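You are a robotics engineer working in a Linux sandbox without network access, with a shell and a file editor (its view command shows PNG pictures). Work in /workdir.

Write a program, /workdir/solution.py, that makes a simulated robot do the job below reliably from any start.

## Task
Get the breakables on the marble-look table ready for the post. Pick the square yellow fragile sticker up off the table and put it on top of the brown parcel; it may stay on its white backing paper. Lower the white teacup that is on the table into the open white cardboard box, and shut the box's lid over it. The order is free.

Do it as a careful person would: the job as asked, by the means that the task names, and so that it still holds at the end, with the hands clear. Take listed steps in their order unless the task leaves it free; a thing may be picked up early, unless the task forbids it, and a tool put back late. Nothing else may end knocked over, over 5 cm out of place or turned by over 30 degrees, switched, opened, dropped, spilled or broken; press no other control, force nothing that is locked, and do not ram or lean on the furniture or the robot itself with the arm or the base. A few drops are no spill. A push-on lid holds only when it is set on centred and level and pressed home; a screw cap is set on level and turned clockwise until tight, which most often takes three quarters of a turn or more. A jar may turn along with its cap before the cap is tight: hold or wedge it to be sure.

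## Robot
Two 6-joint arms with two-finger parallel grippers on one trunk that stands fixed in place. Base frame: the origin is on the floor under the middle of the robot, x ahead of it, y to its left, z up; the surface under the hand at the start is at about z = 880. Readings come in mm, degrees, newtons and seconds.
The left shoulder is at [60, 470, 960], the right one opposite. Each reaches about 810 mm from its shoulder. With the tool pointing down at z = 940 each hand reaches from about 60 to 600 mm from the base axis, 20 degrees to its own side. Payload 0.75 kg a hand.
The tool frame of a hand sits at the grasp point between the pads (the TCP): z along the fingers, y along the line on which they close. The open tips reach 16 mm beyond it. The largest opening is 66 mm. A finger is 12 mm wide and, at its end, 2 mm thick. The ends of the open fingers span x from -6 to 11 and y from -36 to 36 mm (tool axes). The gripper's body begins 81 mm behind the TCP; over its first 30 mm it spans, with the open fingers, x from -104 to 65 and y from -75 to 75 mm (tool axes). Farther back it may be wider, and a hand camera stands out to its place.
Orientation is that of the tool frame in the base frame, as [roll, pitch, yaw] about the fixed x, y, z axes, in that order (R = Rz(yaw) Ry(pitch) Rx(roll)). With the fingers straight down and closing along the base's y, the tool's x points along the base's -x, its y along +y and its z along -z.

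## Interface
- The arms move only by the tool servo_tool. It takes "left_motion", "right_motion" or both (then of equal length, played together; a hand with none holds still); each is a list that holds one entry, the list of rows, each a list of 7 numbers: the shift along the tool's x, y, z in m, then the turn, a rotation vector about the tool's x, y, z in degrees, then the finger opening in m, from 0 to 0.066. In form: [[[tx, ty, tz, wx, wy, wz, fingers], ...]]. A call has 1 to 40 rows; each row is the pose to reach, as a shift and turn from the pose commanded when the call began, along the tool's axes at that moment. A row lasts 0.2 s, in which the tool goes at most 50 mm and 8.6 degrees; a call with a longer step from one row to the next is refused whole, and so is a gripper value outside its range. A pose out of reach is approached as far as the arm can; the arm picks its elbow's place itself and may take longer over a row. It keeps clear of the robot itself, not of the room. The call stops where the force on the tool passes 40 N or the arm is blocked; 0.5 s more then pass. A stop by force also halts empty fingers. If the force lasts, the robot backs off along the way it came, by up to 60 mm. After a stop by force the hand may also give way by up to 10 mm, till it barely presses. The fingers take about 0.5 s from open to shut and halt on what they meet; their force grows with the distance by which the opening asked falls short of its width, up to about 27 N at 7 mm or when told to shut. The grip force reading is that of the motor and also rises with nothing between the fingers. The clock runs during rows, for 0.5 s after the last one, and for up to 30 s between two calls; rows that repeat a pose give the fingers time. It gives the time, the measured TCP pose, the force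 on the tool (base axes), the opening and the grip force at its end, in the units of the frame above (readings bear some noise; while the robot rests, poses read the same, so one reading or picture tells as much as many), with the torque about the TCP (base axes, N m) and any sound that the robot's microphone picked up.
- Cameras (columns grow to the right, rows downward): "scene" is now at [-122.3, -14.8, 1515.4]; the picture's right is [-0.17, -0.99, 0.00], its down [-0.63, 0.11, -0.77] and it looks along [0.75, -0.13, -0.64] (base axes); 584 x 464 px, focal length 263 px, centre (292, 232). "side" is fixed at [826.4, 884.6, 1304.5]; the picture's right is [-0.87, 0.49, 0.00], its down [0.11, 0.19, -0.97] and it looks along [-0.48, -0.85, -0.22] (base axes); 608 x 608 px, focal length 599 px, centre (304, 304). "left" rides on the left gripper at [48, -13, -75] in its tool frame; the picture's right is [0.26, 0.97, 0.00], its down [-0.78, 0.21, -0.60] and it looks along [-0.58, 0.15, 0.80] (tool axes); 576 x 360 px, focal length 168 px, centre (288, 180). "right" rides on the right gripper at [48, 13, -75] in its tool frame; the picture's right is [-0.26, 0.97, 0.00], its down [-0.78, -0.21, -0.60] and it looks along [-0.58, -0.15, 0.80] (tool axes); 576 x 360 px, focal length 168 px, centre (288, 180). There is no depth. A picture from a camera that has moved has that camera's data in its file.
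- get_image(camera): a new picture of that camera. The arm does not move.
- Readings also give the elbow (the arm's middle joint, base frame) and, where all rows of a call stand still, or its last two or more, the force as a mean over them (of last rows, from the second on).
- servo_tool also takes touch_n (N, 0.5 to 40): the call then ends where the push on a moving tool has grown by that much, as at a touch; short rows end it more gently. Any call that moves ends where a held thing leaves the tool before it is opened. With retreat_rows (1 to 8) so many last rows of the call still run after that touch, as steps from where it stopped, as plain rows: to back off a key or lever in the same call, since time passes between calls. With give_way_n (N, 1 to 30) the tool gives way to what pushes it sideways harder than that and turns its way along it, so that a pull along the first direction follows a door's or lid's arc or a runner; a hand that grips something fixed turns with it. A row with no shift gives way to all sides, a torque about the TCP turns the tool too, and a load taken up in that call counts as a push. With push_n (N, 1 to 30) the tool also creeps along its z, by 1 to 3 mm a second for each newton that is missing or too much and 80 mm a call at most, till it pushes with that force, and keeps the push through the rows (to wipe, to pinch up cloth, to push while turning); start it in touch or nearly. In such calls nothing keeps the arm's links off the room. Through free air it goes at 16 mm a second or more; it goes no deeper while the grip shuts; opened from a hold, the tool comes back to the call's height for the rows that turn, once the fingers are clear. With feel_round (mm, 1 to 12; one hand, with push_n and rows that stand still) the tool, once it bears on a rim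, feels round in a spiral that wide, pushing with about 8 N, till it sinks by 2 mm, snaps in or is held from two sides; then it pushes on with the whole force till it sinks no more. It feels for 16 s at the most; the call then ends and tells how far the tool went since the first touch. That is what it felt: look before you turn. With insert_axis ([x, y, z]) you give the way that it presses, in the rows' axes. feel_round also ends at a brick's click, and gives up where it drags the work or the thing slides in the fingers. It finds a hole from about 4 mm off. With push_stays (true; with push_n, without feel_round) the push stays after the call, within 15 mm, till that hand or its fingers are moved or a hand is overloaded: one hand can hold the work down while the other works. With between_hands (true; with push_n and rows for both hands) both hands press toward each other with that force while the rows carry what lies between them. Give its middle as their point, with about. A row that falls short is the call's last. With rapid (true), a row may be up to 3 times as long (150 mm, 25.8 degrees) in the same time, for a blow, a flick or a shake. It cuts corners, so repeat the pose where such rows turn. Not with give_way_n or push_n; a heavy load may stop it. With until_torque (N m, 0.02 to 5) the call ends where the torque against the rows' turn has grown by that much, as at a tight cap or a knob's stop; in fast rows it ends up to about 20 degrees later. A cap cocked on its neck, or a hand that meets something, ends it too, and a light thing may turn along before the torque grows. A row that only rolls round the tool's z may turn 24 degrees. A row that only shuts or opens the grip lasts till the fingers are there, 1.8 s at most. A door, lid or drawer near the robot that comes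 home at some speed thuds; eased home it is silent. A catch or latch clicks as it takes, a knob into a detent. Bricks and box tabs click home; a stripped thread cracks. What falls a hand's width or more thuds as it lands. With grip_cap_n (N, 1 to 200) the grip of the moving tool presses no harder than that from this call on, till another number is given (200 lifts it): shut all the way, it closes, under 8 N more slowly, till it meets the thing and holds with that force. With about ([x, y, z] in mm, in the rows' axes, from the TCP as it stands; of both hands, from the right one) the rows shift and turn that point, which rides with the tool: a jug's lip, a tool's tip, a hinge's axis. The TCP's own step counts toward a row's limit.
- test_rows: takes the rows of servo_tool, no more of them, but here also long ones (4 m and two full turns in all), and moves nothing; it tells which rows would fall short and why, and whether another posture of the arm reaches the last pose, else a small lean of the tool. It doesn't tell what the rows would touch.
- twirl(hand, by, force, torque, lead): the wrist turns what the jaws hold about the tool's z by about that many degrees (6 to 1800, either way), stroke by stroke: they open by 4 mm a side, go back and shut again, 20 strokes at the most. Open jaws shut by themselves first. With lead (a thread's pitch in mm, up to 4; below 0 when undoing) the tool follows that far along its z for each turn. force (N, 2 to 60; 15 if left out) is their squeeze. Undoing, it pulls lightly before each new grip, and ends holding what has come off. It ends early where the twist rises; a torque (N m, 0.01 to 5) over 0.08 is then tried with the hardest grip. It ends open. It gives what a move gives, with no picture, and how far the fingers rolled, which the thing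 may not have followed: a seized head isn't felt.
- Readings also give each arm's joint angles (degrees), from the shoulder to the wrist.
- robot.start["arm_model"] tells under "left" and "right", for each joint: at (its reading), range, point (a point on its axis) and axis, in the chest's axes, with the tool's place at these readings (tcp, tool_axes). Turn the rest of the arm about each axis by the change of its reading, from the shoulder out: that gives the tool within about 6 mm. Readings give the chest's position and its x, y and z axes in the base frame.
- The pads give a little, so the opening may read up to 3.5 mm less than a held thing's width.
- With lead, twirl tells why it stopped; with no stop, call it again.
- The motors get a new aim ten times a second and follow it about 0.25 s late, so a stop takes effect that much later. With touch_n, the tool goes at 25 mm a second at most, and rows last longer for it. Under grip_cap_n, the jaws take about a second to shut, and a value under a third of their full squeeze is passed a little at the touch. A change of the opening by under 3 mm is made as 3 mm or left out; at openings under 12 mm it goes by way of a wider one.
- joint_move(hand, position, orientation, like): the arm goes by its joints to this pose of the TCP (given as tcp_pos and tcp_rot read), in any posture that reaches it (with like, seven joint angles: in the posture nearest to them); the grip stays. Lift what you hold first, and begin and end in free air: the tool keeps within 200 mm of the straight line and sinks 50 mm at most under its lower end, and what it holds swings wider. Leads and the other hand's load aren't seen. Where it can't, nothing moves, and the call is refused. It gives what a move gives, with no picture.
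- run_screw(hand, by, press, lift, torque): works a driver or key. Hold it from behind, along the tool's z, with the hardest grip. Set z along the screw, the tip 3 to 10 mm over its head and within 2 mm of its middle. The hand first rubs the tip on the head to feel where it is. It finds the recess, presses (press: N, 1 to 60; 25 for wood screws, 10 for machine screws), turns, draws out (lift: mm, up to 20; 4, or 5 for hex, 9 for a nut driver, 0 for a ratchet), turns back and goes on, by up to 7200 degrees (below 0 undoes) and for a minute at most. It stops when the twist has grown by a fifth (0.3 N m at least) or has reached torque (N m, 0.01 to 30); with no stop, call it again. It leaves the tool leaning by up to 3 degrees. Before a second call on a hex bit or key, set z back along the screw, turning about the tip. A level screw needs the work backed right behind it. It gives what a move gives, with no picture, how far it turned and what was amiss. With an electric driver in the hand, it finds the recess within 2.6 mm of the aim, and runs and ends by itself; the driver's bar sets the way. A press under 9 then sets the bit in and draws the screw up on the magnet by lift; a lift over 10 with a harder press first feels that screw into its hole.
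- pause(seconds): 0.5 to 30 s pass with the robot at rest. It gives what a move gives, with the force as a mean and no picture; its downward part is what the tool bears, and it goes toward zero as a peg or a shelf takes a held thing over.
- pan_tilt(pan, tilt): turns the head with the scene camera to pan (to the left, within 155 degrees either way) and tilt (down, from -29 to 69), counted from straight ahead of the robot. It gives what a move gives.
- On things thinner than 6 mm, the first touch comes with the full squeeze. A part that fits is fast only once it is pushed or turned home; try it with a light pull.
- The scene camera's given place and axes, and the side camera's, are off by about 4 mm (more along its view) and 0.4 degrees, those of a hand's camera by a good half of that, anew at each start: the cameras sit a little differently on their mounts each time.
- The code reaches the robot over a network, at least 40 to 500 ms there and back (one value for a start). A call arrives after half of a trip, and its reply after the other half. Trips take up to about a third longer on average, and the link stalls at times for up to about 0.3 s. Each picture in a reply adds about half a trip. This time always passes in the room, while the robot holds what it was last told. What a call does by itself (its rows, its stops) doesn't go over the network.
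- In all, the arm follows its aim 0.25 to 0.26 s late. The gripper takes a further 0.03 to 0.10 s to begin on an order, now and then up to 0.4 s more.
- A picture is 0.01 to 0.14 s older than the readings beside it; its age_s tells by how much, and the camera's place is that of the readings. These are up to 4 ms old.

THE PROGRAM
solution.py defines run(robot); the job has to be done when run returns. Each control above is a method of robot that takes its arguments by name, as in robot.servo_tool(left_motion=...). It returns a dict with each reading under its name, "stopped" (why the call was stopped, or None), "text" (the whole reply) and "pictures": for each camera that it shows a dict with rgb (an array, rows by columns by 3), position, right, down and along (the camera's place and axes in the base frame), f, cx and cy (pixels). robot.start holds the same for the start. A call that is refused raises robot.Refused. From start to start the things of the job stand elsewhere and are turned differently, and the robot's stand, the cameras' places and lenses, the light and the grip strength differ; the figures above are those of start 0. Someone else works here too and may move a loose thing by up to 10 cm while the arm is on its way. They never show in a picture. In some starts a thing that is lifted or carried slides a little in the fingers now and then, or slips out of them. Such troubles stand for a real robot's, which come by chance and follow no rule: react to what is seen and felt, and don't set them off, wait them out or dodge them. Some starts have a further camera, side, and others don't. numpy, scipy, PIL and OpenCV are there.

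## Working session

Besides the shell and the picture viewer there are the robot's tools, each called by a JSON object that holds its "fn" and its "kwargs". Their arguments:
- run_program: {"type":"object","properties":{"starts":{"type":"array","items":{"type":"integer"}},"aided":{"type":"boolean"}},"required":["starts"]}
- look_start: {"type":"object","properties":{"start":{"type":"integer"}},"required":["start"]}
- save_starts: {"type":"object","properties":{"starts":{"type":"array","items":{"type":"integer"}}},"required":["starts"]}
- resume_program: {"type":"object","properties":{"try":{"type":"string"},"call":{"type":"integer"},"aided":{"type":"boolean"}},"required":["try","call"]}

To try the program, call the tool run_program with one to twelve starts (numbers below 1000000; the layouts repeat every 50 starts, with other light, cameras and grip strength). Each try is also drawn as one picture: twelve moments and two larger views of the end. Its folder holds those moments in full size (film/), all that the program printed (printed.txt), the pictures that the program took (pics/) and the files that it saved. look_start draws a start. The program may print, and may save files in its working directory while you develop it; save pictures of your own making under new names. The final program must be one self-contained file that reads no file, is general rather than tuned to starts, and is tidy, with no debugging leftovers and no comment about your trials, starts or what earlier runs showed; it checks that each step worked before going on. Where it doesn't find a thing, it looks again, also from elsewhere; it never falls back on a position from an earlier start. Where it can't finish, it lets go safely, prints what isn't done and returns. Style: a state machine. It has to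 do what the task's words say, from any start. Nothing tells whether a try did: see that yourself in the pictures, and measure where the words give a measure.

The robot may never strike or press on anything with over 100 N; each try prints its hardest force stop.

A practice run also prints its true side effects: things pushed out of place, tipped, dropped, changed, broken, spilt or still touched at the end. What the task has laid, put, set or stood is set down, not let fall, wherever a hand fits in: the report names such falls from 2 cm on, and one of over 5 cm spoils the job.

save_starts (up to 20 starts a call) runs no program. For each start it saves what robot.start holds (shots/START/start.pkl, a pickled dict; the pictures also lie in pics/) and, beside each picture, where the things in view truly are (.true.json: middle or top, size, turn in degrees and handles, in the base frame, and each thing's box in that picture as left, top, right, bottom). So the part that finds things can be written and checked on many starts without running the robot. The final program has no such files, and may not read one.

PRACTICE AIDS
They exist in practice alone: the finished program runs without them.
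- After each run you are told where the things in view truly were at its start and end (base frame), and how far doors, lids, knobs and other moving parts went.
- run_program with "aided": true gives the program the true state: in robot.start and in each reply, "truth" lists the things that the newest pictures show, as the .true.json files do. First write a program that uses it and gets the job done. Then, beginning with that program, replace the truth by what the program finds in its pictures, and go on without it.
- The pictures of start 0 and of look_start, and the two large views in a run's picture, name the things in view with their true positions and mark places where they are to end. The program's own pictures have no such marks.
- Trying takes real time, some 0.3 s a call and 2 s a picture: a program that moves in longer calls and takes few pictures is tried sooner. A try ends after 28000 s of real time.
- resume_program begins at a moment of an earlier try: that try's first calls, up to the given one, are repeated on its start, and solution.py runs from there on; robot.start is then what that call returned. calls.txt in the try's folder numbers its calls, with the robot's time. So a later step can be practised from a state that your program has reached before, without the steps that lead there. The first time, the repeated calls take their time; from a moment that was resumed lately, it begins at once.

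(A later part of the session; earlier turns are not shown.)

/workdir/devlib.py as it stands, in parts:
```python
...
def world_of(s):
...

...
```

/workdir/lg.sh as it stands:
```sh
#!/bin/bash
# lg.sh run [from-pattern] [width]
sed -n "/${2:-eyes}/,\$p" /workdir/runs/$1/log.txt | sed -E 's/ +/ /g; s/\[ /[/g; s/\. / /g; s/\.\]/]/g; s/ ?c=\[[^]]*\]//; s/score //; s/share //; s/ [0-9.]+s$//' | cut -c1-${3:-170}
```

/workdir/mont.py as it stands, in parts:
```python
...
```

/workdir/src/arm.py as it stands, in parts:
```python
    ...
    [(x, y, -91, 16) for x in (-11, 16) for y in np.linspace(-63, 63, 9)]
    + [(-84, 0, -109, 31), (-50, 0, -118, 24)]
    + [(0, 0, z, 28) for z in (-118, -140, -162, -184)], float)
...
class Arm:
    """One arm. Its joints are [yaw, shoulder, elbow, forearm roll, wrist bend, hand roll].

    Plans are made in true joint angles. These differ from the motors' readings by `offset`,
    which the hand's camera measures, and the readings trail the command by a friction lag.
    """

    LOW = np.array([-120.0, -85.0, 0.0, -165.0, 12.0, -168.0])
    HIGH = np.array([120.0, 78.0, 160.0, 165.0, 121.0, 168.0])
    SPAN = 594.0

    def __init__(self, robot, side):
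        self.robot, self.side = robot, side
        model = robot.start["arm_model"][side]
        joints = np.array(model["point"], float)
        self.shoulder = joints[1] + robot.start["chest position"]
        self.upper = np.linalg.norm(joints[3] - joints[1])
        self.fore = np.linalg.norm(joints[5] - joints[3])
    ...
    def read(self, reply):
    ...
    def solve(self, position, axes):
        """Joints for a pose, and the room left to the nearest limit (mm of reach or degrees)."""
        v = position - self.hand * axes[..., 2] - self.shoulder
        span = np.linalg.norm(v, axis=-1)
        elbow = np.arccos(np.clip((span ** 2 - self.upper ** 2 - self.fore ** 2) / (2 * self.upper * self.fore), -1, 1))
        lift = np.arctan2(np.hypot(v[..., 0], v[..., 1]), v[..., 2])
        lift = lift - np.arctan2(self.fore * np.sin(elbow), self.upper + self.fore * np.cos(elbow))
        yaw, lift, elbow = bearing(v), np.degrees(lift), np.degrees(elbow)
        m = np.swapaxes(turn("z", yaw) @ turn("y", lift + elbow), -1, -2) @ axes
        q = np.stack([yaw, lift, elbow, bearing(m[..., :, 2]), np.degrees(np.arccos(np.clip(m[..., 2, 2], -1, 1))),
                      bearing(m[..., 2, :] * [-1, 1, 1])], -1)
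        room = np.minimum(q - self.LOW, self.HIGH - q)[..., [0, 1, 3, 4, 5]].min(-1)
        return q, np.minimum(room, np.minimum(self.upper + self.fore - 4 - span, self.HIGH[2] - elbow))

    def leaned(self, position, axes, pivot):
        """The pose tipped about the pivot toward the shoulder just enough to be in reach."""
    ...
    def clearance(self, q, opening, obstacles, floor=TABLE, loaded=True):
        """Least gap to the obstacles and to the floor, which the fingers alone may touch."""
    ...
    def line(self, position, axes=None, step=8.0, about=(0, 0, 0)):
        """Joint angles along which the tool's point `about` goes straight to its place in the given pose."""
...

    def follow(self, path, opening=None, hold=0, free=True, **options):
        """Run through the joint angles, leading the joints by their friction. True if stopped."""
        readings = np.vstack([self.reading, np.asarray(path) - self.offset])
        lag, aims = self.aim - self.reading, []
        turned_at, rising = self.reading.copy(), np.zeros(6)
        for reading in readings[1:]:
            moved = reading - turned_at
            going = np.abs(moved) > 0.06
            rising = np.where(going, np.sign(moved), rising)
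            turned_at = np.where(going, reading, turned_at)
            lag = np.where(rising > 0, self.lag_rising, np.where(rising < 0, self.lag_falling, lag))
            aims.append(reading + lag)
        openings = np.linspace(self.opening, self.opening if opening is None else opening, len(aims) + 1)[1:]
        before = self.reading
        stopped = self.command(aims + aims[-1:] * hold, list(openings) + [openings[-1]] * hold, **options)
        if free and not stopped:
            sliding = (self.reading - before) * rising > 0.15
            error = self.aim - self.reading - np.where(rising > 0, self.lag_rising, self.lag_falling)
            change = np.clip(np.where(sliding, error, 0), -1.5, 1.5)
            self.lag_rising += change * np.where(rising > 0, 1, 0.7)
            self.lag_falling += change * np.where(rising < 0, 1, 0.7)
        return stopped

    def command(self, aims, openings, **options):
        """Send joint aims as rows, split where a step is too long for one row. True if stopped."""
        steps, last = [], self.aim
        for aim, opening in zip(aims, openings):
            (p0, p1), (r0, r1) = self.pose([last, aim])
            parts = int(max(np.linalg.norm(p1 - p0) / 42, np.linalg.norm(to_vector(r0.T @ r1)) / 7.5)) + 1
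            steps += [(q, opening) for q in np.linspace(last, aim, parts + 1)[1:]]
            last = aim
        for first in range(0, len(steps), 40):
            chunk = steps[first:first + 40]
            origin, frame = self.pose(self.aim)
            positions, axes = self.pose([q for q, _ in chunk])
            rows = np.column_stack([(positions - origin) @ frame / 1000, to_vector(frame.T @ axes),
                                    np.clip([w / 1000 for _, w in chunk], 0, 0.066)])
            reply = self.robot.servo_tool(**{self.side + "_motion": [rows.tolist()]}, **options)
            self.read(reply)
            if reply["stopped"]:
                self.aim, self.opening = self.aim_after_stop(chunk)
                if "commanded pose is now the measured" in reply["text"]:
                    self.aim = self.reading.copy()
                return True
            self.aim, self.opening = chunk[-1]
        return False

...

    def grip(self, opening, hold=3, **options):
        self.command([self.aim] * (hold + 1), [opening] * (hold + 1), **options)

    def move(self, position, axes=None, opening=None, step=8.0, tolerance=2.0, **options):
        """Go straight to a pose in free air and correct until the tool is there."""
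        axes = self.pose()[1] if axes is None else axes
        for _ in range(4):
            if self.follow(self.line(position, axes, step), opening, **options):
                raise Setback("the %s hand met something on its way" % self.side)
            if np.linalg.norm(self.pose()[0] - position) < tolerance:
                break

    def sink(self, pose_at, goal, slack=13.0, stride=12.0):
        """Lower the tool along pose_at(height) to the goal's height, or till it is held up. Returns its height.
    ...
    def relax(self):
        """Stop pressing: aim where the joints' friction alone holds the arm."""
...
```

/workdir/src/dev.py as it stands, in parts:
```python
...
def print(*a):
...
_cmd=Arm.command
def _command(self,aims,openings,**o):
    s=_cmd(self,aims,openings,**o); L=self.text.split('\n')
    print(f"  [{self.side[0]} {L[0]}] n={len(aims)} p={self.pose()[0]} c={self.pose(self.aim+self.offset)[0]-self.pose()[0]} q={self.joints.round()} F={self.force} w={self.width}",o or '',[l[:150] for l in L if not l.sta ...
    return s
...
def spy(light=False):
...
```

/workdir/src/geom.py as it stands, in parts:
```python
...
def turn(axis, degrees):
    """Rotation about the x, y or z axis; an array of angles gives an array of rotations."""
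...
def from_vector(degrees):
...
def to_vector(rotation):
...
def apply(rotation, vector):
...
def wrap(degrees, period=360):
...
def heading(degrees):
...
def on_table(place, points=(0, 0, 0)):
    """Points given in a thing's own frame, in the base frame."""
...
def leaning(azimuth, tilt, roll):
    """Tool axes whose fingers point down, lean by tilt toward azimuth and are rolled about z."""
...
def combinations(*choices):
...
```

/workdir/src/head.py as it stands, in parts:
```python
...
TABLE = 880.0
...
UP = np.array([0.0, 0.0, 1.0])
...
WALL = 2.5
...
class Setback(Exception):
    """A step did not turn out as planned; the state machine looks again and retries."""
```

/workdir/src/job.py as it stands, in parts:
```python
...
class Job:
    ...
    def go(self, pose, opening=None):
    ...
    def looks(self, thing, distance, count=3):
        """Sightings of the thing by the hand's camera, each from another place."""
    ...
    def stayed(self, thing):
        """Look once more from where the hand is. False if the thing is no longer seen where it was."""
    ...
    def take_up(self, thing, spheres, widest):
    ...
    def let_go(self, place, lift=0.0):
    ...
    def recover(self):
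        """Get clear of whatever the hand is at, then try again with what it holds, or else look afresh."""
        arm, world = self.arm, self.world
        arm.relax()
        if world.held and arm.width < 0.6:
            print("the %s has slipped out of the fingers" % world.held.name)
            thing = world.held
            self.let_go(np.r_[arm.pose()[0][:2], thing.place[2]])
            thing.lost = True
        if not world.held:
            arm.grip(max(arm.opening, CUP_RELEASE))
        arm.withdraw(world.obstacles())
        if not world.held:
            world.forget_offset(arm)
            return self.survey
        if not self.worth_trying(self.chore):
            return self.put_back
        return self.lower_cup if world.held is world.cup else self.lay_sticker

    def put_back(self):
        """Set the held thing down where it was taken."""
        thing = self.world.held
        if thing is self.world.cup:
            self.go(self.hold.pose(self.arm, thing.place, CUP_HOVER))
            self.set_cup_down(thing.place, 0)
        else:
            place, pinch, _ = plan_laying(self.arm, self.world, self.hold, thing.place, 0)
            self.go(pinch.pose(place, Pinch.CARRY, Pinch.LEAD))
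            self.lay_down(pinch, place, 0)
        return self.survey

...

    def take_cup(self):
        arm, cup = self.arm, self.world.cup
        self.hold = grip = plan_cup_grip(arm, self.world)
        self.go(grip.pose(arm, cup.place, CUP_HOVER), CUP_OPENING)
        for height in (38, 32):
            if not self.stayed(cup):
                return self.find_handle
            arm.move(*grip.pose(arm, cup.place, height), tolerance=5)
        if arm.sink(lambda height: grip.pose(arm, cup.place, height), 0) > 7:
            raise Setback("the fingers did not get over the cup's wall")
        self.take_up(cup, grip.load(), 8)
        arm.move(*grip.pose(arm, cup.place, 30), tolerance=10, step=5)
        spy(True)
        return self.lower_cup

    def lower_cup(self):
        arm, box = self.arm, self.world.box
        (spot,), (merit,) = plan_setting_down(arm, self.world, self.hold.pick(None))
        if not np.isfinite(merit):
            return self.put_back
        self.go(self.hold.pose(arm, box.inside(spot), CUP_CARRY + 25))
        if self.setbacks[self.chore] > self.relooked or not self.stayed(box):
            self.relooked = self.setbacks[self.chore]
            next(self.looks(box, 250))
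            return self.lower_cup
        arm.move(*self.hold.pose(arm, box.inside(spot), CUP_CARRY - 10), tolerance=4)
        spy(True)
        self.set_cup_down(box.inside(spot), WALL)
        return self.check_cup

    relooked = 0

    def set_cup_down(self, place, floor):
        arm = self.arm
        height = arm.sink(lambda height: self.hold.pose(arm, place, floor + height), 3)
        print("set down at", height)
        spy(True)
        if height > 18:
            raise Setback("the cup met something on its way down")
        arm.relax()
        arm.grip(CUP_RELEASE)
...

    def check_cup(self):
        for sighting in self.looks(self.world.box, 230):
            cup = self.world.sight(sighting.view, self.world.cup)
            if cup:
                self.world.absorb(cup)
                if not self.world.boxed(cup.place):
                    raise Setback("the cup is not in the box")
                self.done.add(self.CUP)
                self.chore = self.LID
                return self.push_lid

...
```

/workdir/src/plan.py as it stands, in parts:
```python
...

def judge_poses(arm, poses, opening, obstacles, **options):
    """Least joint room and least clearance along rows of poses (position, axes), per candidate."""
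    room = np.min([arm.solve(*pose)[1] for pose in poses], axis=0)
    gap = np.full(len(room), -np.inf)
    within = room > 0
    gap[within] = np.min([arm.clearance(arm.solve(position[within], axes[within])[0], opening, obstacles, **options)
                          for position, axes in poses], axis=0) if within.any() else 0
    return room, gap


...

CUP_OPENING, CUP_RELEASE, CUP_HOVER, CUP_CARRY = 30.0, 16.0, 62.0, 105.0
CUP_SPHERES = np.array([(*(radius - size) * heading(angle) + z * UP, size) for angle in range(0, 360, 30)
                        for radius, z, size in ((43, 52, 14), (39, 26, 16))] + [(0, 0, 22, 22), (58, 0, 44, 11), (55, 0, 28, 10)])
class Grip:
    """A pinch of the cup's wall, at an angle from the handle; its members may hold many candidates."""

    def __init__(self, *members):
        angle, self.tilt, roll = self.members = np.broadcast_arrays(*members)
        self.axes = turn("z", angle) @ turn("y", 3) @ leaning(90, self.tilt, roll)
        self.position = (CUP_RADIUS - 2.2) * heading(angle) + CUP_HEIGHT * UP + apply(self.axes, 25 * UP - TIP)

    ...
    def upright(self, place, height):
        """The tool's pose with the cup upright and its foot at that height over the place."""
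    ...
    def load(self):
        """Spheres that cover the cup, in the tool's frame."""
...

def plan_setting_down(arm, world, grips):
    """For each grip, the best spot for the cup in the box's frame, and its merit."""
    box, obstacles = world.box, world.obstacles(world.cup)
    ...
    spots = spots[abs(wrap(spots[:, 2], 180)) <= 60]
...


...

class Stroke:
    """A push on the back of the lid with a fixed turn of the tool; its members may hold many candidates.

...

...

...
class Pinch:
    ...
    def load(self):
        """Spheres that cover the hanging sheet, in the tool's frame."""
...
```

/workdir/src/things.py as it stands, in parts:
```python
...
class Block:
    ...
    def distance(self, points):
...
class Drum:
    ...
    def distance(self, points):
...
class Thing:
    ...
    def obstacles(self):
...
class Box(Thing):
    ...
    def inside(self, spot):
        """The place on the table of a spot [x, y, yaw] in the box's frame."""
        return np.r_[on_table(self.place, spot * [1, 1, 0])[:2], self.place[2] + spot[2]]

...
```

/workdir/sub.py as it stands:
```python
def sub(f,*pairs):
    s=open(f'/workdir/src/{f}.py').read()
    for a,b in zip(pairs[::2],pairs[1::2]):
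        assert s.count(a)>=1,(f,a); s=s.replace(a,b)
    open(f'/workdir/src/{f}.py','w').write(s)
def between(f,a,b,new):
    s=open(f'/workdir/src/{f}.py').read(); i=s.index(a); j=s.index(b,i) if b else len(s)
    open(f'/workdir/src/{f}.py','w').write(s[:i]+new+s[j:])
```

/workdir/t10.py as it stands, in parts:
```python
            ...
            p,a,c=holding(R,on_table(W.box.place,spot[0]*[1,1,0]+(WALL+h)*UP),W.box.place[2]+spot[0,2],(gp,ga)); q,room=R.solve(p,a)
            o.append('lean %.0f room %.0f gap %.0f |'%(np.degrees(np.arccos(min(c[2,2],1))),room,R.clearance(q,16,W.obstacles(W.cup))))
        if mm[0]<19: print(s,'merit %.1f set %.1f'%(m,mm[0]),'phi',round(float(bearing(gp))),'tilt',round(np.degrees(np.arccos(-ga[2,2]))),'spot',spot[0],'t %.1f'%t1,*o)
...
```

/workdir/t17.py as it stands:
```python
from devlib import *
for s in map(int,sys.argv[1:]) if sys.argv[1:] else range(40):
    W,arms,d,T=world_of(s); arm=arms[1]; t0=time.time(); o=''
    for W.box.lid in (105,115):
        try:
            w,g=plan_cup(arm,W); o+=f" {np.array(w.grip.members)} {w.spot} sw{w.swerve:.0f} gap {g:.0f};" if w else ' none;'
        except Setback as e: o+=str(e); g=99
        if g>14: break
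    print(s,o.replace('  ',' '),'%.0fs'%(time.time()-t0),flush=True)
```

```bash
cd /workdir; cp -r src src_bak5; python3 - <<'P'
from sub import *
sub('arm',
"""    + [(-84, 0, -109, 31),""","""    + [(x, y, z, 7) for x in (-18, 23) for y in (-69, 69) for z in (-86, -98)]
    + [(-84, 0, -109, 31),""",
"SPAN = 594.0","SPAN = 589.0",
"""        room = np.minimum(q - self.LOW, self.HIGH - q)[..., [0, 1, 3, 4, 5]].min(-1)
        return q, np.minimum(room, np.minimum(self.upper + self.fore - 4 - span, self.HIGH[2] - elbow))""",
"""        return q, np.minimum((q - self.LOW) * [1, 1, 0.5, 1, 1, 1], self.HIGH - q).min(-1)""",
"LOW = np.array([-120.0, -85.0, 0.0,","LOW = np.array([-120.0, -85.0, 13.0,",
"the room left to the nearest limit (mm of reach or degrees)","the room left to the nearest limit")
sub('things',
"""        return np.r_[on_table(self.place, spot * [1, 1, 0])[:2], self.place[2] + spot[2]]""",
"""        return spot @ turn("z", self.place[2]).T + self.place""")
between('plan','def plan_setting_down','class Stroke:','''class Descent:
    """A way for the held cup down into the box; its members may hold many candidates.

    It ends at a spot [x, y, yaw] in the box's frame, and swerves away from the lid while the cup is high.
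    """

    def __init__(self, box, grip, spot, swerve):
        self.box, self.grip, self.spot, self.swerve = box, grip, spot, swerve

    def pick(self, index):
        return Descent(self.box, self.grip.pick(index), self.spot[index], self.swerve[index])

    def place(self, height):
        return self.box.inside(self.spot - np.clip((height - 25) / 45, 0, 1) * self.swerve[..., None] * [0, 1, 0])

    def pose(self, arm, height):
        return self.grip.pose(arm, self.place(height), WALL + height)


def plan_descent(arm, world, grips, grip_merit):
    """The best descent with any of these grips and its least gap; None if there is none."""
    spots = np.column_stack(combinations((0, -9, 9, -18, 18), (0, -5, -10), np.arange(0, 360, 15)))
    spots = spots[(abs(wrap(spots[:, 2], 180)) <= 60) & (spots[:, 0] * heading(spots[:, 2])[:, 0] <= 0)]
    grip, spot = combinations(np.arange(len(grip_merit)), np.arange(len(spots)))
    ways = Descent(world.box, grips.pick(grip), spots[spot], np.zeros(len(spot)))
    gap, merit = np.full(len(spot), 30.0), grip_merit[grip]
    for height in (0, 85, 70, 100, 55, 40, 20, CUP_CARRY):
        position, axes = ways.pose(arm, height)
        lean = np.degrees(np.arccos(np.clip((axes[:, 2] * ways.grip.axes[:, 2]).sum(1), -1, 1))) / (15 + 0.22 * height)
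        room, hand_gap = judge_poses(arm, [(position, axes)], CUP_RELEASE, world.obstacles(world.cup), loaded=False)
        centres = position[:, None] + ways.grip.load()[..., :3] @ np.swapaxes(axes, 1, 2)
        cup_gap = np.min([(solid.distance(centres) - CUP_SPHERES[:, 3]).min(1) for solid in world.box.obstacles()], axis=0)
        gap = np.min([gap, hand_gap, cup_gap + 3], axis=0)
        merit = merit + 0.05 * np.minimum(room, 8) + 0.012 * np.clip(hand_gap, 0, 30) - lean * (0.6 if height else 2)
        keep = np.argsort(-gap - merit)[:2500 if height else 12000]
        keep = keep[(gap[keep] > 0) & (lean[keep] < 1)]
        if not len(keep):
            return None, 0
        if not height:
            keep, swerve = combinations(keep, (0.0, 10.0, 20.0))
            ways = Descent(world.box, ways.grip.pick(keep), ways.spot[keep], swerve)
            gap, merit = gap[keep], merit[keep] - 0.05 * swerve
        else:
            ways, gap, merit = ways.pick(keep), gap[keep], merit[keep]
    best = (gap + merit).argmax()
    return ways.pick(best), gap[best]


def plan_cup(arm, world):
    """The best descent with a grip that can take the cup where it stands, and its least gap."""
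    grips = Grip(*combinations(np.arange(60, 301, 20), (0, -12, 12, -24, 24, -36, 36), (0, 180)))
    poses = [grips.upright(world.cup.place, height) for height in (0, CUP_HOVER)]
    room, gap = judge_poses(arm, poses, CUP_OPENING, world.obstacles(world.cup))
    merit = 0.3 * np.minimum(gap, 35) + 0.4 * np.minimum(room, 10) - 0.12 * abs(grips.tilt)
    merit -= 0.008 * abs(arm.solve(*poses[0])[0] - arm.joints).max(1)
    if not (gap > 5).any():
        raise Setback("no room to take the cup")
    return plan_descent(arm, world, grips.pick(gap > 5), merit[gap > 5])


''')
sub('plan','30.0, 16.0, 62.0, 105.0','30.0, 16.0, 62.0, 120.0')
P
export OMP_NUM_THREADS=1; (python3 t17.py 12 15 8 6 > a.txt &  python3 t17.py 24 25 29 38 > b.txt; wait); cat a.txt b.txt
```

```text
12  [180 24  0] [ 0 -10 15] sw20 gap 2; [180 24  0] [ 0 -10  0] sw0 gap 5; 6s
15  [220 12  0] [0 0 0] sw20 gap 10; [220 12  0] [0 0 0] sw0 gap 10; 8s
8  [60 0 0] [ 9 -10 150] sw20 gap 13; [60 12 0] [ 18 -5 135] sw0 gap 17; 4s
6  [60 12 0] [ 18  0 150] sw10 gap 16; 4s
24  [260 24  0] [ 0  0 330] sw10 gap 6; [80 12 0] [ 18  0 150] sw10 gap 13; 6s
25  [60 12 0] [ 9  0 150] sw20 gap 15; 4s
29  [60 0 0] [ 18 -5 135] sw10 gap 17; 2s
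38  [60 0 0] [ 18  0 135] sw0 gap 17; 4s
```

```bash
cd /workdir; cat > t26.py <<'P'
from devlib import *
rng=np.random.default_rng(0)
def ev(arm,W,P,lidlow):
    ang,tilt,roll,x,y,yaw,sw,bank=P.T; g=Grip(ang,tilt,180*(roll>0)); w=Descent(W.box,g,np.c_[x,y,yaw],sw)
    gap=np.full(len(P),40.); out=[]
    for h in (0,20,40,55,70,85,100,120):
        W.box.lid=105 if h>=70 else lidlow
        pl=w.place(h); foot=pl*[1,1,0]+(TABLE+WALL+h+24*abs(np.sin(np.radians(bank))))[:,None]*UP
        pos,ax=g.upright(pl,(WALL+h+24*abs(np.sin(np.radians(bank))))[:,None]); R=from_vector(bank[:,None]*heading(W.box.place[2]+90))
        pos,ax=arm.leaned(foot+apply(R,pos-foot),R@ax,foot)
        lean=np.degrees(np.arccos(np.clip((ax[:,2]*g.axes[:,2]).sum(1),-1,1)))
        room,hg=judge_poses(arm,[(pos,ax)],CUP_RELEASE,W.obstacles(W.cup),loaded=False)
        c=pos[:,None]+g.load()[...,:3]@np.swapaxes(ax,1,2)
        cg=np.min([(s.distance(c)-CUP_SPHERES[:,3]).min(1) for s in W.box.obstacles()],axis=0)
        gap=np.min([gap,hg,cg+3,18+.22*h-lean+np.where(lean<18+.22*h,30,-10)],axis=0); out.append((hg,cg,lean))
    return gap,np.array(out)
for s in map(int,sys.argv[1:]):
    W,arms,d,T=world_of(s); arm=arms[1]
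    for B,lidlow in((0,105),(0,115),(16,105),(16,115)):
        lo=np.array([60,-36,-1,-30,-14,0,0,-B]); hi=np.array([300,36,1,30,10,360,25,B])
        P=rng.uniform(lo,hi,(6000,8)); G=ev(arm,W,P,lidlow)[0]
        for it in range(14):
            k=np.argsort(-G)[:100]; P,G=P[k],G[k]
            Q=np.clip(np.repeat(P,8,0)+rng.normal(size=(800,8))*(hi-lo)*.06*.85**it,lo,hi); P=np.r_[P,Q]; G=np.r_[G,ev(arm,W,Q,lidlow)[0]]
        b=G.argmax(); o=ev(arm,W,P[b:b+1],lidlow)[1][...,0]
        print(s,B,lidlow,'gap %.0f'%G[b],P[b].round(),'hand',o[:,0].round(),'lean',o[[0,-1],2].round(),flush=True)
P
export OMP_NUM_THREADS=1; (python3 t26.py 12 25 > a.txt &  python3 t26.py 24 15 > b.txt; wait); cat a.txt b.txt | sed -E 's/\. / /g; s/ +/ /g'
```

```text
12 0 105 gap 7 [ 77 18 -1 3 -12 110 25 0.] hand [ 7 9 13 17 14 8 9 7.] lean [ 3 18.]
12 0 115 gap 8 [142 23 -1 4 -8 46 24 0.] hand [ 8 17 28 31 14 8 9 8.] lean [ 0 13.]
12 16 105 gap 7 [172 20 -1 -7 -14 16 25 6.] hand [ 7 9 13 18 15 7 8 8.] lean [ 6 17.]
12 16 115 gap 8 [ 61 22 -1 8 -9 128 25 -2.] hand [ 8 18 28 30 13 8 9 8.] lean [ 2 15.]
25 0 105 gap 17 [296 8 1 -8 -4 13 19 0.] hand [17 20 22 24 21 19 19 24.] lean [18 31.]
25 0 115 gap 18 [ 60 1 -0 25 -4 141 15 0.] hand [19 28 33 33 18 19 19 20.] lean [ 7 20.]
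25 16 105 gap 18 [294 14 0 -12 -8 13 24 8.] hand [18 21 24 25 24 22 23 29.] lean [18 32.]
25 16 115 gap 19 [ 60 7 -1 22 -0 143 15 -4.] hand [19 28 31 32 19 20 21 22.] lean [ 4 15.]
24 0 105 gap 12 [ 60 20 -1 7 7 173 23 0.] hand [12 15 18 17 17 13 15 22.] lean [ 4 17.]
24 0 115 gap 13 [ 70 14 -1 13 4 164 25 0.] hand [13 20 18 23 17 13 14 20.] lean [10 24.]
24 16 105 gap 14 [263 20 0 -10 3 336 24 7.] hand [14 17 19 15 17 14 17 24.] lean [ 5 17.]
24 16 115 gap 14 [281 22 1 -9 -4 347 25 16.] hand [14 18 25 31 16 15 15 19.] lean [14 26.]
15 0 105 gap 14 [254 12 -0 7 3 318 25 0.] hand [14 18 21 14 14 14 17 25.] lean [ 0 14.]
15 0 115 gap 16 [ 60 0 -0 29 -3 142 23 0.] hand [16 25 32 30 16 16 19 17.] lean [11 25.]
15 16 105 gap 16 [279 26 1 -18 -7 18 19 14.] hand [16 19 21 21 20 19 21 28.] lean [17 29.]
15 16 115 gap 17 [ 61 10 -1 25 -2 140 17 -5.] hand [18 28 29 30 17 18 19 18.] lean [ 5 17.]
```

```bash
cd /workdir; python3 - <<'P'
from sub import *
sub('plan','''def judge_poses(''','''def search(judge, low, high):
    """The numbers between low and high that the judge rates best, bred from the best of a random lot."""
    random, low, high = np.random.default_rng(0), np.array(low, float), np.array(high, float)
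    lot = random.uniform(low, high, (6000, len(low)))
    merit = judge(lot)
    for spread in 0.06 * 0.85 ** np.arange(14):
        best = np.argsort(-merit)[:100]
        young = np.clip(random.normal(np.repeat(lot[best], 8, axis=0), spread * (high - low)), low, high)
        lot, merit = np.r_[lot[best], young], np.r_[merit[best], judge(young)]
    return lot[merit.argmax()], merit.max()


def judge_poses(''')
between('plan','class Descent:','class Stroke:','''class Descent:
    """A way for the held cup down into the box; its numbers may hold many candidates.

    They are the grip's angle, tilt and side, the cup's last spot [x, y, yaw] in the box's frame, and
    how far the cup swerves away from the lid while it is high up.
    """

    LOW, HIGH = (60, -36, -1, -30, -14, -90, 0), (300, 36, 1, 30, 10, 270, 45)

    def __init__(self, box, numbers):
        self.box, self.numbers, self.spot, self.swerve = box, numbers, numbers[..., 3:6], numbers[..., 6:]
        self.grip = Grip(numbers[..., 0], numbers[..., 1], 180 * (numbers[..., 2] > 0))

    def place(self, height):
        return self.box.inside(self.spot - np.clip((height - 25) / 60, 0, 1) * self.swerve * [0, 1, 0])

    def pose(self, arm, height):
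        return self.grip.pose(arm, self.place(height), WALL + height)

    def merit(self, arm, world):
        """Mostly the least gap. The lid gives way to a touch from the side, so that counts less than one from above."""
        gap, merit, load = 30, -0.04 * self.swerve[:, 0], self.grip.load()
        for height in (0, 20, 40, 55, 70, 85, 100, CUP_CARRY):
            position, axes = self.pose(arm, height)
            lean = np.degrees(np.arccos(np.clip((axes[:, 2] * self.grip.axes[:, 2]).sum(1), -1, 1)))
            room, hand_gap = judge_poses(arm, [(position, axes)], CUP_RELEASE, world.obstacles(world.cup), loaded=False)
            centres = position[:, None] + load[..., :3] @ np.swapaxes(axes, 1, 2)
            cup_gap = np.min([(solid.distance(centres) - load[..., 3]).min(1) for solid in self.box.obstacles()], axis=0)
            gap = np.minimum(gap, np.minimum(hand_gap + 4 * (height < 70), cup_gap + 3))
            merit += 0.05 * np.minimum(room, 8) + 0.012 * np.minimum(hand_gap, 30)
            merit -= 0.03 * lean + 0.5 * np.maximum(lean - 10 - 0.2 * height, 0)
        return np.where(gap > 0, gap + merit, gap - 100)

    def taking_merit(self, arm, world):
        """How well the grip takes the cup where it stands."""
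        poses = [self.grip.upright(world.cup.place, height) for height in (0, CUP_HOVER)]
        room, gap = judge_poses(arm, poses, CUP_OPENING, world.obstacles(world.cup))
        merit = 0.3 * np.minimum(gap, 35) + 0.4 * np.minimum(room, 10) - 0.1 * abs(self.grip.tilt)
        return np.where(gap > 5, merit - 0.008 * abs(arm.solve(*poses[0])[0] - arm.joints).max(1), gap - 100)


def plan_descent(arm, world, taken=None):
    """The best way for the cup into the box, with the grip of `taken` if it is held; None if there is none."""
    def judge(numbers):
        ways = Descent(world.box, numbers)
        return ways.merit(arm, world) + (0 if taken else ways.taking_merit(arm, world))

    limits = np.array([Descent.LOW, Descent.HIGH], float)
    if taken:
        limits[:, :3] = taken.numbers[:3]
    numbers, merit = search(judge, *limits)
    return Descent(world.box, numbers) if merit > -50 else None


''')
sub('plan','''    def __init__(self, *members):
        angle, self.tilt, roll = self.members = np.broadcast_arrays(*members)
        self.axes = turn("z", angle) @ turn("y", 3) @ leaning(90, self.tilt, roll)
''','''    def __init__(self, angle, tilt, roll):
        self.tilt, self.axes = tilt, turn("z", angle) @ turn("y", 3) @ leaning(90, tilt, roll)
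''','''    def pick(self, index):
        return Grip(*(member[index] for member in self.members))

''','')
P
cat > t17.py <<'P'
from devlib import *
def gaps(w,arm,W):
    o=[]
    for h in(0,40,70,85,100):
        p,a=w.pose(arm,h); q=arm.solve(p,a)[0]; L=w.grip.load(); c=p+L[:,:3]@a.T
        o.append((arm.clearance(q,16,W.obstacles(W.cup)),min((s.distance(c)-L[:,3]).min() for s in W.box.obstacles()),np.degrees(np.arccos(min(a[:,2]@w.grip.axes[:,2],1)))))
    return np.array(o).round().astype(int)
for s in map(int,sys.argv[1:]) if sys.argv[1:] else range(40):
    W,arms,d,T=world_of(s); arm=arms[1]; t0=time.time()
    w=plan_descent(arm,W)
    if w: g=gaps(w,arm,W); print(s,w.numbers.round().astype(int),'hand',g[:,0],'cup',g[:,1].min(),'lean',g[[0,-1],2],'%.0fs'%(time.time()-t0),flush=True)
    else: print(s,None)
P
export OMP_NUM_THREADS=1; (python3 t17.py 12 15 8 6 0 1 > a.txt &  python3 t17.py 24 25 29 38 2 3 > b.txt; wait); cat a.txt b.txt| sed -E 's/ +/ /g'
```

```text
12 [202 20 -1 1 -7 -15 33] hand [ 6 13 12 10 11] cup 10 lean [32 44] 13s
15 [242 11 -1 7 4 -39 36] hand [13 22 16 23 26] cup 14 lean [ 8 18] 12s
8 [111 0 1 -7 5 224 21] hand [15 26 18 20 24] cup 15 lean [ 0 11] 12s
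6 [ 62 9 0 19 0 146 12] hand [17 24 22 27 32] cup 18 lean [21 29] 12s
0 [300 -4 0 -12 0 34 4] hand [18 26 23 27 34] cup 19 lean [10 11] 12s
1 [ 60 1 0 14 0 146 4] hand [18 30 27 24 26] cup 19 lean [4 4] 13s
24 [277 25 -1 6 7 -45 33] hand [12 16 17 19 19] cup 13 lean [19 25] 13s
25 [ 60 7 -1 9 -1 141 20] hand [15 24 19 23 23] cup 16 lean [15 26] 13s
29 [ 60 4 -1 10 0 146 14] hand [18 26 22 25 29] cup 19 lean [10 19] 12s
38 [ 60 -5 0 12 -1 143 9] hand [17 32 42 47 54] cup 18 lean [ 9 14] 12s
2 [300 0 0 -17 -2 36 1] hand [17 34 31 35 41] cup 18 lean [2 4] 12s
3 [109 0 0 -6 3 220 2] hand [16 26 22 26 34] cup 17 lean [6 6] 11s
```

```bash
cd /workdir; python3 - <<'P'
from sub import *
between('arm','    def command(self','    def grip(self','''    def command(self, aims, openings, patience=6):
        """Send joint aims as rows, split where a step is too long for one row. True if stopped.

        A nearly straight arm reads its own friction as a great force; after such a stop it goes on.
        """
        steps, last = [], self.aim
        for aim, opening in zip(aims, openings):
            (p0, p1), (r0, r1) = self.pose([last, aim])
            parts = int(max(np.linalg.norm(p1 - p0) / 42, np.linalg.norm(to_vector(r0.T @ r1)) / 7.5)) + 1
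            steps += [(q, opening) for q in np.linspace(last, aim, parts + 1)[1:]]
            last = aim
        for first in range(0, len(steps), 40):
            chunk = steps[first:first + 40]
            origin, frame = self.pose(self.aim)
            positions, axes = self.pose([q for q, _ in chunk])
            rows = np.column_stack([(positions - origin) @ frame / 1000, to_vector(frame.T @ axes),
                                    np.clip([w / 1000 for _, w in chunk], 0, 0.066)])
            reply = self.robot.servo_tool(**{self.side + "_motion": [rows.tolist()]})
            self.read(reply)
            if reply["stopped"]:
                row, self.aim = self.progress([q for q, _ in chunk])
                self.opening = chunk[row][1]
                if "commanded pose is now the measured" in reply["text"]:
                    self.aim = self.reading.copy()
                if patience and "force" in reply["stopped"] and self.reading[2] < self.NEARLY_STRAIGHT:
                    return self.command(*zip(*steps[first + row:]), patience - 1)
                return True
            self.aim, self.opening = chunk[-1]
        return False

    def progress(self, aims):
        """The row in which the tool stopped, and the command there: on the rows' way, as far along as the tool got."""
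        way = np.vstack([np.linspace(a, b, 20) for a, b in zip([self.aim] + aims, aims)])
        nearest = np.linalg.norm(self.pose(way)[0] - self.pose(self.reading)[0], axis=1).argmin()
        return nearest // 20, way[nearest]

''')
sub('arm','SPAN = 589.0','SPAN, NEARLY_STRAIGHT = 589.0, 36.0',
'hold=0, free=True, **options):','hold=0, free=True):',
'[openings[-1]] * hold, **options)','[openings[-1]] * hold)',
'''    def grip(self, opening, hold=3, **options):
        self.command([self.aim] * (hold + 1), [opening] * (hold + 1), **options)''','''    def grip(self, opening):
        self.command([self.aim] * 4, [opening] * 4)''',
'step=8.0, tolerance=2.0, **options):','step=8.0, tolerance=2.0):',
'self.line(position, axes, step), opening, **options)','self.line(position, axes, step), opening)')
sub('dev','def _command(self,aims,openings,**o):\n    s=_cmd(self,aims,openings,**o); L=',"def _command(self,aims,openings,*a,**o):\n    if a: print('  RESUME',a,self.pose()[0],self.reading[2].round(),[l for l in self.text.split('\\n') if 'stopped in' in l])\n    s=_cmd(self,aims,openings,*a,**o); L=")
between('job','    def take_cup(self):','    def check_cup(self):','''    def take_cup(self):
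        arm, cup = self.arm, self.world.cup
        self.hold = plan_descent(arm, self.world)
        if not self.hold:
            raise Setback("no grip brings the cup into the box")
        grip = self.hold.grip
        print("descent", self.hold.numbers)
        self.go(grip.pose(arm, cup.place, CUP_HOVER), CUP_OPENING)
        for height in (38, 32):
            if not self.stayed(cup):
                return self.find_handle
            arm.move(*grip.pose(arm, cup.place, height), tolerance=5)
        if arm.sink(lambda height: grip.pose(arm, cup.place, height), 0) > 7:
            raise Setback("the fingers did not get over the cup's wall")
        self.take_up(cup, grip.load(), 8)
        arm.move(*grip.pose(arm, cup.place, 30), tolerance=10, step=5)
        spy(True)
        return self.carry_cup

    def carry_cup(self):
        self.go(self.hold.pose(self.arm, CUP_CARRY))
        return self.lower_cup if self.stayed(self.world.box) else self.refind_box

    def refind_box(self):
        next(self.looks(self.world.box, 250))
        descent = plan_descent(self.arm, self.world, self.hold)
        if not descent:
            return self.put_back
        self.hold = descent
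        self.go(descent.pose(self.arm, CUP_CARRY))
        return self.lower_cup

    def lower_cup(self):
        self.world.box.touched = True
        self.arm.move(*self.hold.pose(self.arm, CUP_CARRY - 8), tolerance=5)
        spy(True)
        self.set_cup_down(lambda height: self.hold.pose(self.arm, height), self.hold.place(0))
        return self.check_cup

    def set_cup_down(self, pose_at, place):
        arm = self.arm
        height = arm.sink(pose_at, 3)
        print("set down at", height)
        spy(True)
        if height > 18:
            raise Setback("the cup met something on its way down")
        arm.relax()
        arm.grip(CUP_RELEASE)
        spy(True)
        self.let_go(place)
        arm.follow([arm.solve(*pose_at(height))[0] for height in np.arange(10, CUP_CARRY, 8)])

''')
sub('job','return self.lower_cup if world.held is world.cup else self.lay_sticker','return self.refind_box if world.held is world.cup else self.refind_parcel',
'''            self.go(self.hold.pose(self.arm, thing.place, CUP_HOVER))
            self.set_cup_down(thing.place, 0)''','''            self.go(self.hold.grip.pose(self.arm, thing.place, CUP_HOVER))
            self.set_cup_down(lambda height: self.hold.grip.pose(self.arm, thing.place, height), thing.place)''')
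P
for s in 11 3; do ./lg.sh 022_start$s "state: lay_sticker" 200 | grep -v "sight scene" | cut -c1-190 | tail -n 32; done
```

```text
state: lay_sticker
laying [306.7 23.6 406.7] (array(0), array(0), array(-90), array(45), array(0)) 26.683128167721378
 [l t: 202.7] n=21 p=[330.2 42.8 1121.6] q=[-42 41 36 -46 101 -9] F=[-4.1 5 0.1] w=1.5 
 sight left parcel [309 23.2 91.8] 0.83 0.65 err [6 4.2 -0.2] chg [-0.1 -0.2 0.1 0.5 0.4 -0.6]
 TRUTH o=[[337,-45,1081],[321,43,1124],[231,48,1083],[242,-46,1055]] | c=[303,19,927] y=92 t=0 | lid -0.0
 [l t: 212.0] n=17 p=[354.7 68 1000.5] q=[-37 40 60 -44 87 11] F=[2.3 -2.7 5.8] w=1.5 
 [l t: 213.2] n=3 p=[355.2 69.3 993.5] q=[-37 40 61 -45 86 12] F=[3.9 -2.6 5.2] w=1.5 
 [l t: 214.3] n=3 p=[355 69.1 989.8] q=[-37 40 62 -45 85 13] F=[3.9 -0.6 7.4] w=1.6 
 [l t: 215.5] n=3 p=[355.1 67.2 987.7] q=[-37 40 62 -46 85 13] F=[7.6 -3 10.8] w=1.6 
 [l t: 216.6] n=3 p=[354.7 66.7 987.5] q=[-37 40 62 -46 84 14] F=[5.9 -0.9 14.3] w=1.6 
touch 2.137866200950839
 [l t: 218.0] n=4 p=[349 62.1 1000.5] q=[-38 40 61 -45 86 11] F=[1 0.2 -8.6] w=25.2 
 [l t: 221.3] n=14 p=[343.8 58.9 994.9] q=[-57 42 47 4 93 -13] F=[-11.7 19.5 -7.1] w=25.2 
 [l t: 222.5] n=3 p=[345 58.2 994.1] q=[-57 42 48 5 91 -14] F=[9.5 -12.2 19.4] w=24.8 
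 [l t: 223.6] n=3 p=[345.1 58.3 994.2] q=[-57 42 48 5 92 -14] F=[-1 -0.8 13.8] w=25.0 
touch 5.3430576751273975
 [l t: 226.2] n=10 p=[356 71.1 995.7] q=[-55 40 50 5 90 -12] F=[5.3 -11.5 5.7] w=66.0 
 [l t: 227.9] n=6 p=[360.4 73.9 1032.4] q=[-55 42 40 5 99 -11] F=[-14.4 18.7 -9.4] w=65.8 
state: check_sticker
 [l t: 229.6] n=5 p=[326.4 48 1065 ] q=[-54 32 51 -9 85 -24] F=[12.4 -18.6 7.9] w=65.8 
 sight left sticker [311.8 26.3 407.5] 0.85 1.00 err [4.8 0.3 0.3] chg [-0.2 0.3 0.4 0.2 -0 0.2]
 sight left parcel [306.6 20.8 91.7] 0.75 0.65 err [4.6 4.8 -0.3] chg [0.3 -0.1 0 -0.2 -0.4 -0.4]
state: choose
 [l t: 236.1] n=27 p=[273.6 468.7 1205.9] q=[0 -10 72 -1 117 1] F=[9.6 -1.7 10.5] w=65.8 
all done
state: lay_sticker
laying [395.9 205.1 411.8] (array(0), array(0), array(-90), array(45), array(0)) 25.757265344692854
 [l t: 224.3] n=29 p=[416.5 224.7 1123.1] q=[-17 34 47 -45 112 8] F=[25.5 -5.5 10.4] w=1.5 
 sight left parcel [395.1 205.7 97 ] 0.86 0.67 err [5.1 3.7 1 ] chg [0 -0.2 0 0.4 0 -0.6]
 TRUTH o=[[434,139,1085],[411,227,1126],[321,224,1087],[339,130,1061]] | c=[390,202,927] y=96 t=0 | lid -0.0
 [l t: 229.6] n=17 p=[436.4 253.3 999.1] q=[-13 37 66 -40 98 27] F=[4.2 -1.8 6.1] w=1.5 
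 [l t: 230.9] n=3 p=[436.2 256.1 992.8] q=[-12 37 67 -40 97 28] F=[3.1 0 5.2] w=1.5 
 [l t: 232.1] n=3 p=[436.4 255.7 988.9] q=[-12 37 67 -40 97 29] F=[3.8 0.7 7.8] w=1.6 
 [l t: 233.4] n=3 p=[436.4 255.7 987.6] q=[-12 37 68 -41 96 29] F=[6.7 0.9 14.5] w=1.6 
 [l t: 234.7] n=3 p=[436.6 255.1 986.7] q=[-12 37 68 -41 96 30] F=[15.7 0.3 22.8] w=1.6 
touch 1.4311463853365467
 [l t: 236.2] n=4 p=[430.8 250.8 996.7] q=[-13 36 68 -41 97 28] F=[16.8 -4.9 -0.2] w=24.6 
 [l t: 239.7] n=14 p=[426.2 242.7 994.4] q=[-34 26 72 4 82 4] F=[15.9 -10.4 7.1] w=24.8 
 [l t: 240.9] n=3 p=[428.6 243.5 994.4] q=[-34 26 72 5 81 4] F=[9 -9.2 19 ] w=24.9 
 [l t: 242.2] n=3 p=[428.7 243.7 994.5] q=[-34 25 73 5 80 3] F=[7.4 -5.4 23.1] w=24.8 
touch 5.613787990867991
 [l t: 244.9] n=10 p=[441.1 257.4 996.3] q=[-31 26 72 5 81 6] F=[-11 3.5 9.4] w=65.8 
 [l t: 246.8] n=6 p=[441.6 262.4 1029 ] q=[-31 26 66 5 88 7] F=[-3.8 0.3 -10.2] w=65.5 
state: check_sticker
 [l t: 248.7] n=5 p=[406.9 210.7 1111.3] q=[-37 28 46 1 106 1] F=[-16.7 13.3 -14 ] w=65.5 
 sight left sticker [402.2 210.2 420.8] 0.87 1.00 err [4.2 -0.8 0.1] chg [-0.7 -0 -0 0.3 -0.1 0.2]
 sight left parcel [393 203.2 96.1] 0.88 0.88 err [3 2.2 0.1] chg [0.2 -0 0.1 -0.1 0.3 0.1]
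state: choose
 [l t: 253.4] n=17 p=[276 469.9 1202 ] q=[0 -10 72 -1 117 1] F=[11.2 -0.5 12 ] w=65.5 
all done
```

```bash
cd /workdir; ls runs/022_start11/film runs/022_start3/film | tr '\n' ' '; tail -5 runs/022_start11/printed.txt | cut -c1-300; python3 - <<'P'
import cv2,glob,numpy as np
ims=[]
for s in (11,3,9):
    fs=sorted(glob.glob(f'runs/022_start{s}/pics/*_left.png')); im=cv2.imread(fs[-1]); ims.append(cv2.resize(im[20:250,150:430],None,fx=1.6,fy=1.6,interpolation=cv2.INTER_CUBIC))
cv2.imwrite('tmp.png',np.hstack(ims))
P
```

```text
runs/022_start11/film: 00_0s.png 01_26s.png 02_41s.png 03_54s.png 04_71s.png 05_91s.png 06_108s.png 07_134s.png 08_155s.png 09_184s.png 10_203s.png 11_236s.png  runs/022_start3/film: 00_0s.png 01_23s.png 02_41s.png 03_56s.png 04_75s.png 05_96s.png 06_123s.png 07_149s.png 08_169s.png 09_198s.png 10_225s.png 11_253s.png all done
```

View /workdir/runs/022_start11/film.png

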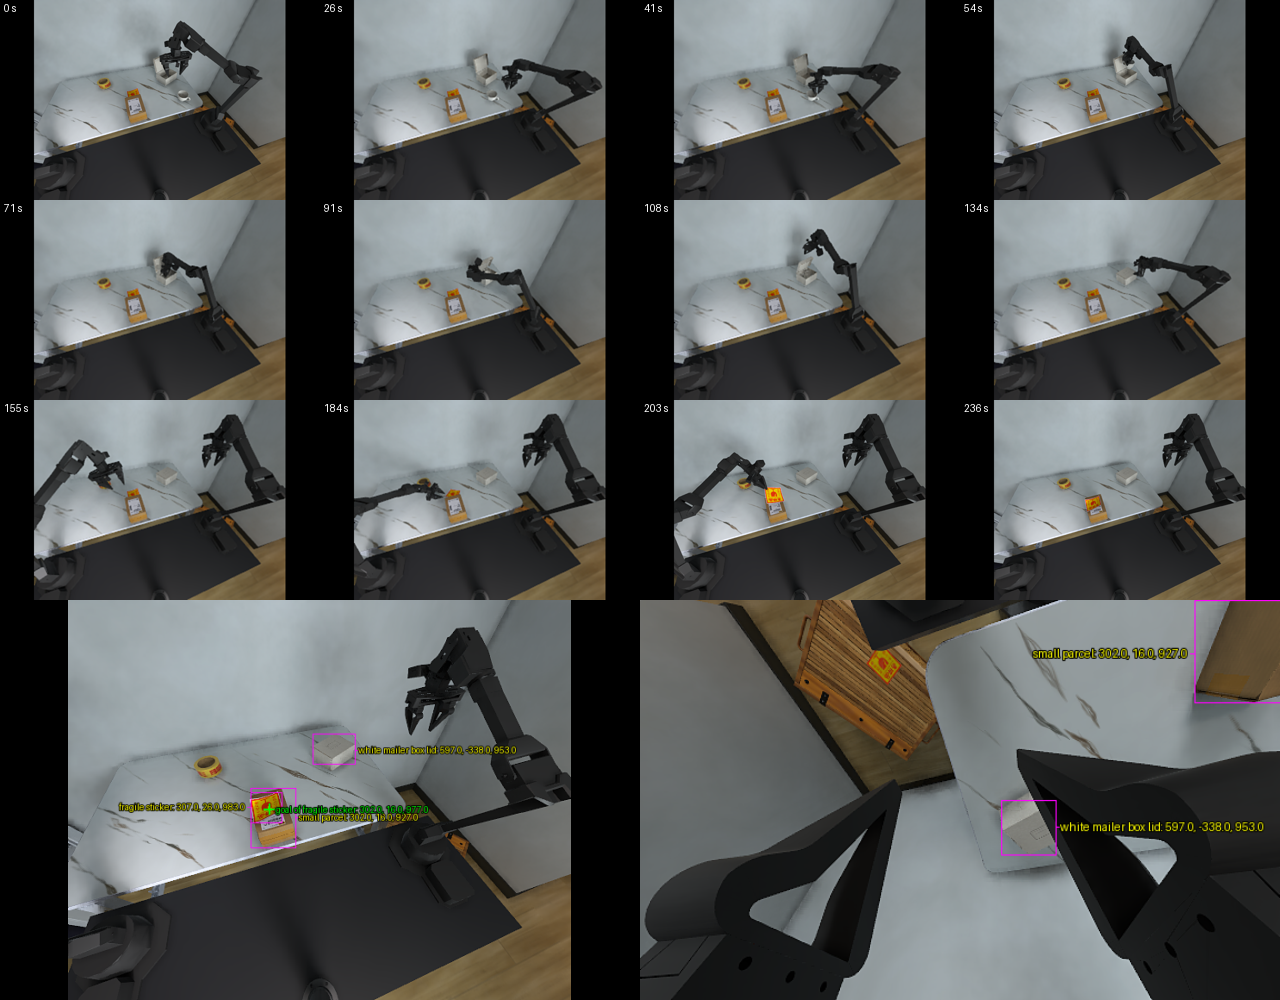

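```bash
cd /workdir; ls runs/022_start11/pics | tail -8 | tr '\n' ' '; python3 - <<'P'
import json
T=json.load(open('/workdir/shots/11/pics/000_scene.true.json')); T=T if isinstance(T,list) else T.get('things',T)
for t in T:
    if 'stick' in t['name'] or 'backing' in t['name']: print(t)
P
```

```text
140_left.json 140_left.png 141_scene.json 141_scene.png 142_side.json 142_side.png 157_left.json 157_left.png {'name': 'fragile sticker', 'centre': [500.0, 20.0, 883.0], 'corners': [[551.0, -27.0, 893.0], [548.0, 71.0, 884.0], [450.0, 66.0, 895.0], [452.0, -31.0, 884.0]], 'top_z': 895.0, 'own_corners': [[548.0, 71.0, 884.0], [450.0, 66.0, 895.0], [452.0, -31.0, 884.0], [551.0, -27.0, 893.0]], 'lies_open': 1.0, 'box': [216, 205, 245, 225]}
```

View /workdir/tmp.png

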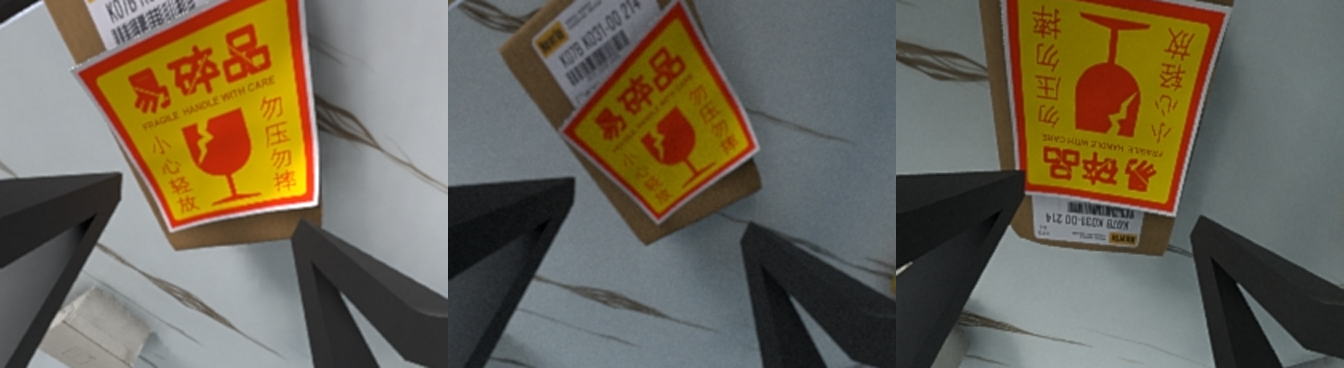

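```bash
cd /workdir; sed -n '/state: slide_sticker/,/touch/p' runs/021_start27/log.txt | grep -v sight | sed -E 's/ +/ /g' | cut -c1-150 | head -26; grep -h "^touch" runs/02[12]_*/log.txt | awk '{printf "%.1f ", $2}'
```

```text
state: slide_sticker
 [l t: 27.9] n=4 p=[509.7 27.3 938.1] c=[-2. -1. 26.7] q=[-36. 58. 37. -31. 67. -29.] F=[ 27.2 -19.3 0.4] w=0.0 
 [l t: 30.4] n=4 p=[505.9 29. 905.4] c=[-0.9 -4. 28.3] q=[-36. 57. 44. -32. 60. -25.] F=[ 25.8 -18.4 -2. ] w=0.0 
 [l t: 31.9] n=3 p=[505.4 26.1 903.7] c=[-1. -2.9 1.9] q=[-36. 57. 45. -33. 59. -24.] F=[-7.7 6.7 2.7] w=0.0 
 [l t: 33.5] n=3 p=[506.2 24.3 901.3] c=[-1.4 -0.7 -1.7] q=[-36. 57. 45. -34. 58. -23.] F=[ 5.1 -2.8 6. ] w=0.0 
touch 8.35108330909486
state: slide_sticker
 [l t: 50.6] n=12 p=[507.4 26.2 951.5] c=[ 1.1 -0.5 3.7] q=[-36. 56. 38. -31. 66. -29.] F=[-24.8 16.7 -3.4] w=0.0 
 [l t: 53.8] n=6 p=[509.4 25.1 909.8] c=[-3.1 -2.4 -2. ] q=[-36. 57. 43. -33. 60. -26.] F=[ 5.6 -2.9 6.5] w=0.0 
 [l t: 55.4] n=3 p=[508.9 25.1 903. ] c=[-3. -1.8 -1.2] q=[-36. 58. 43. -33. 59. -26.] F=[ 1.8 -0.5 6. ] w=0.0 
 [l t: 57.0] n=3 p=[508.1 25.6 897.5] c=[-2.7 -2.6 -1.8] q=[-36. 58. 45. -33. 58. -25.] F=[ 6. -3. 7.2] w=0.0 
 [l t: 58.5] n=3 p=[507.8 24.1 895.5] c=[-2.6 -1.4 -5.8] q=[-36. 58. 45. -34. 58. -24.] F=[ 6.6 -3.4 7.9] w=0.0 
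 [l t: 60.1] n=3 p=[508.7 23.1 895.7] c=[ -3.5 -0.3 -11.9] q=[-36. 58. 45. -34. 58. -24.] F=[-10.5 9.5 9.4] w=0.0 
touch 2.7200304949726615
8.4 2.7 2.0 1.7 3.7 4.8 3.6 5.7 2.9 1.1 2.1 5.3 1.2 3.1 3.7 3.5 1.5 2.8 3.7 2.5 2.0 1.4 5.6 1.4 2.6 3.4 4.8 2.8 2.4 3.8 
```

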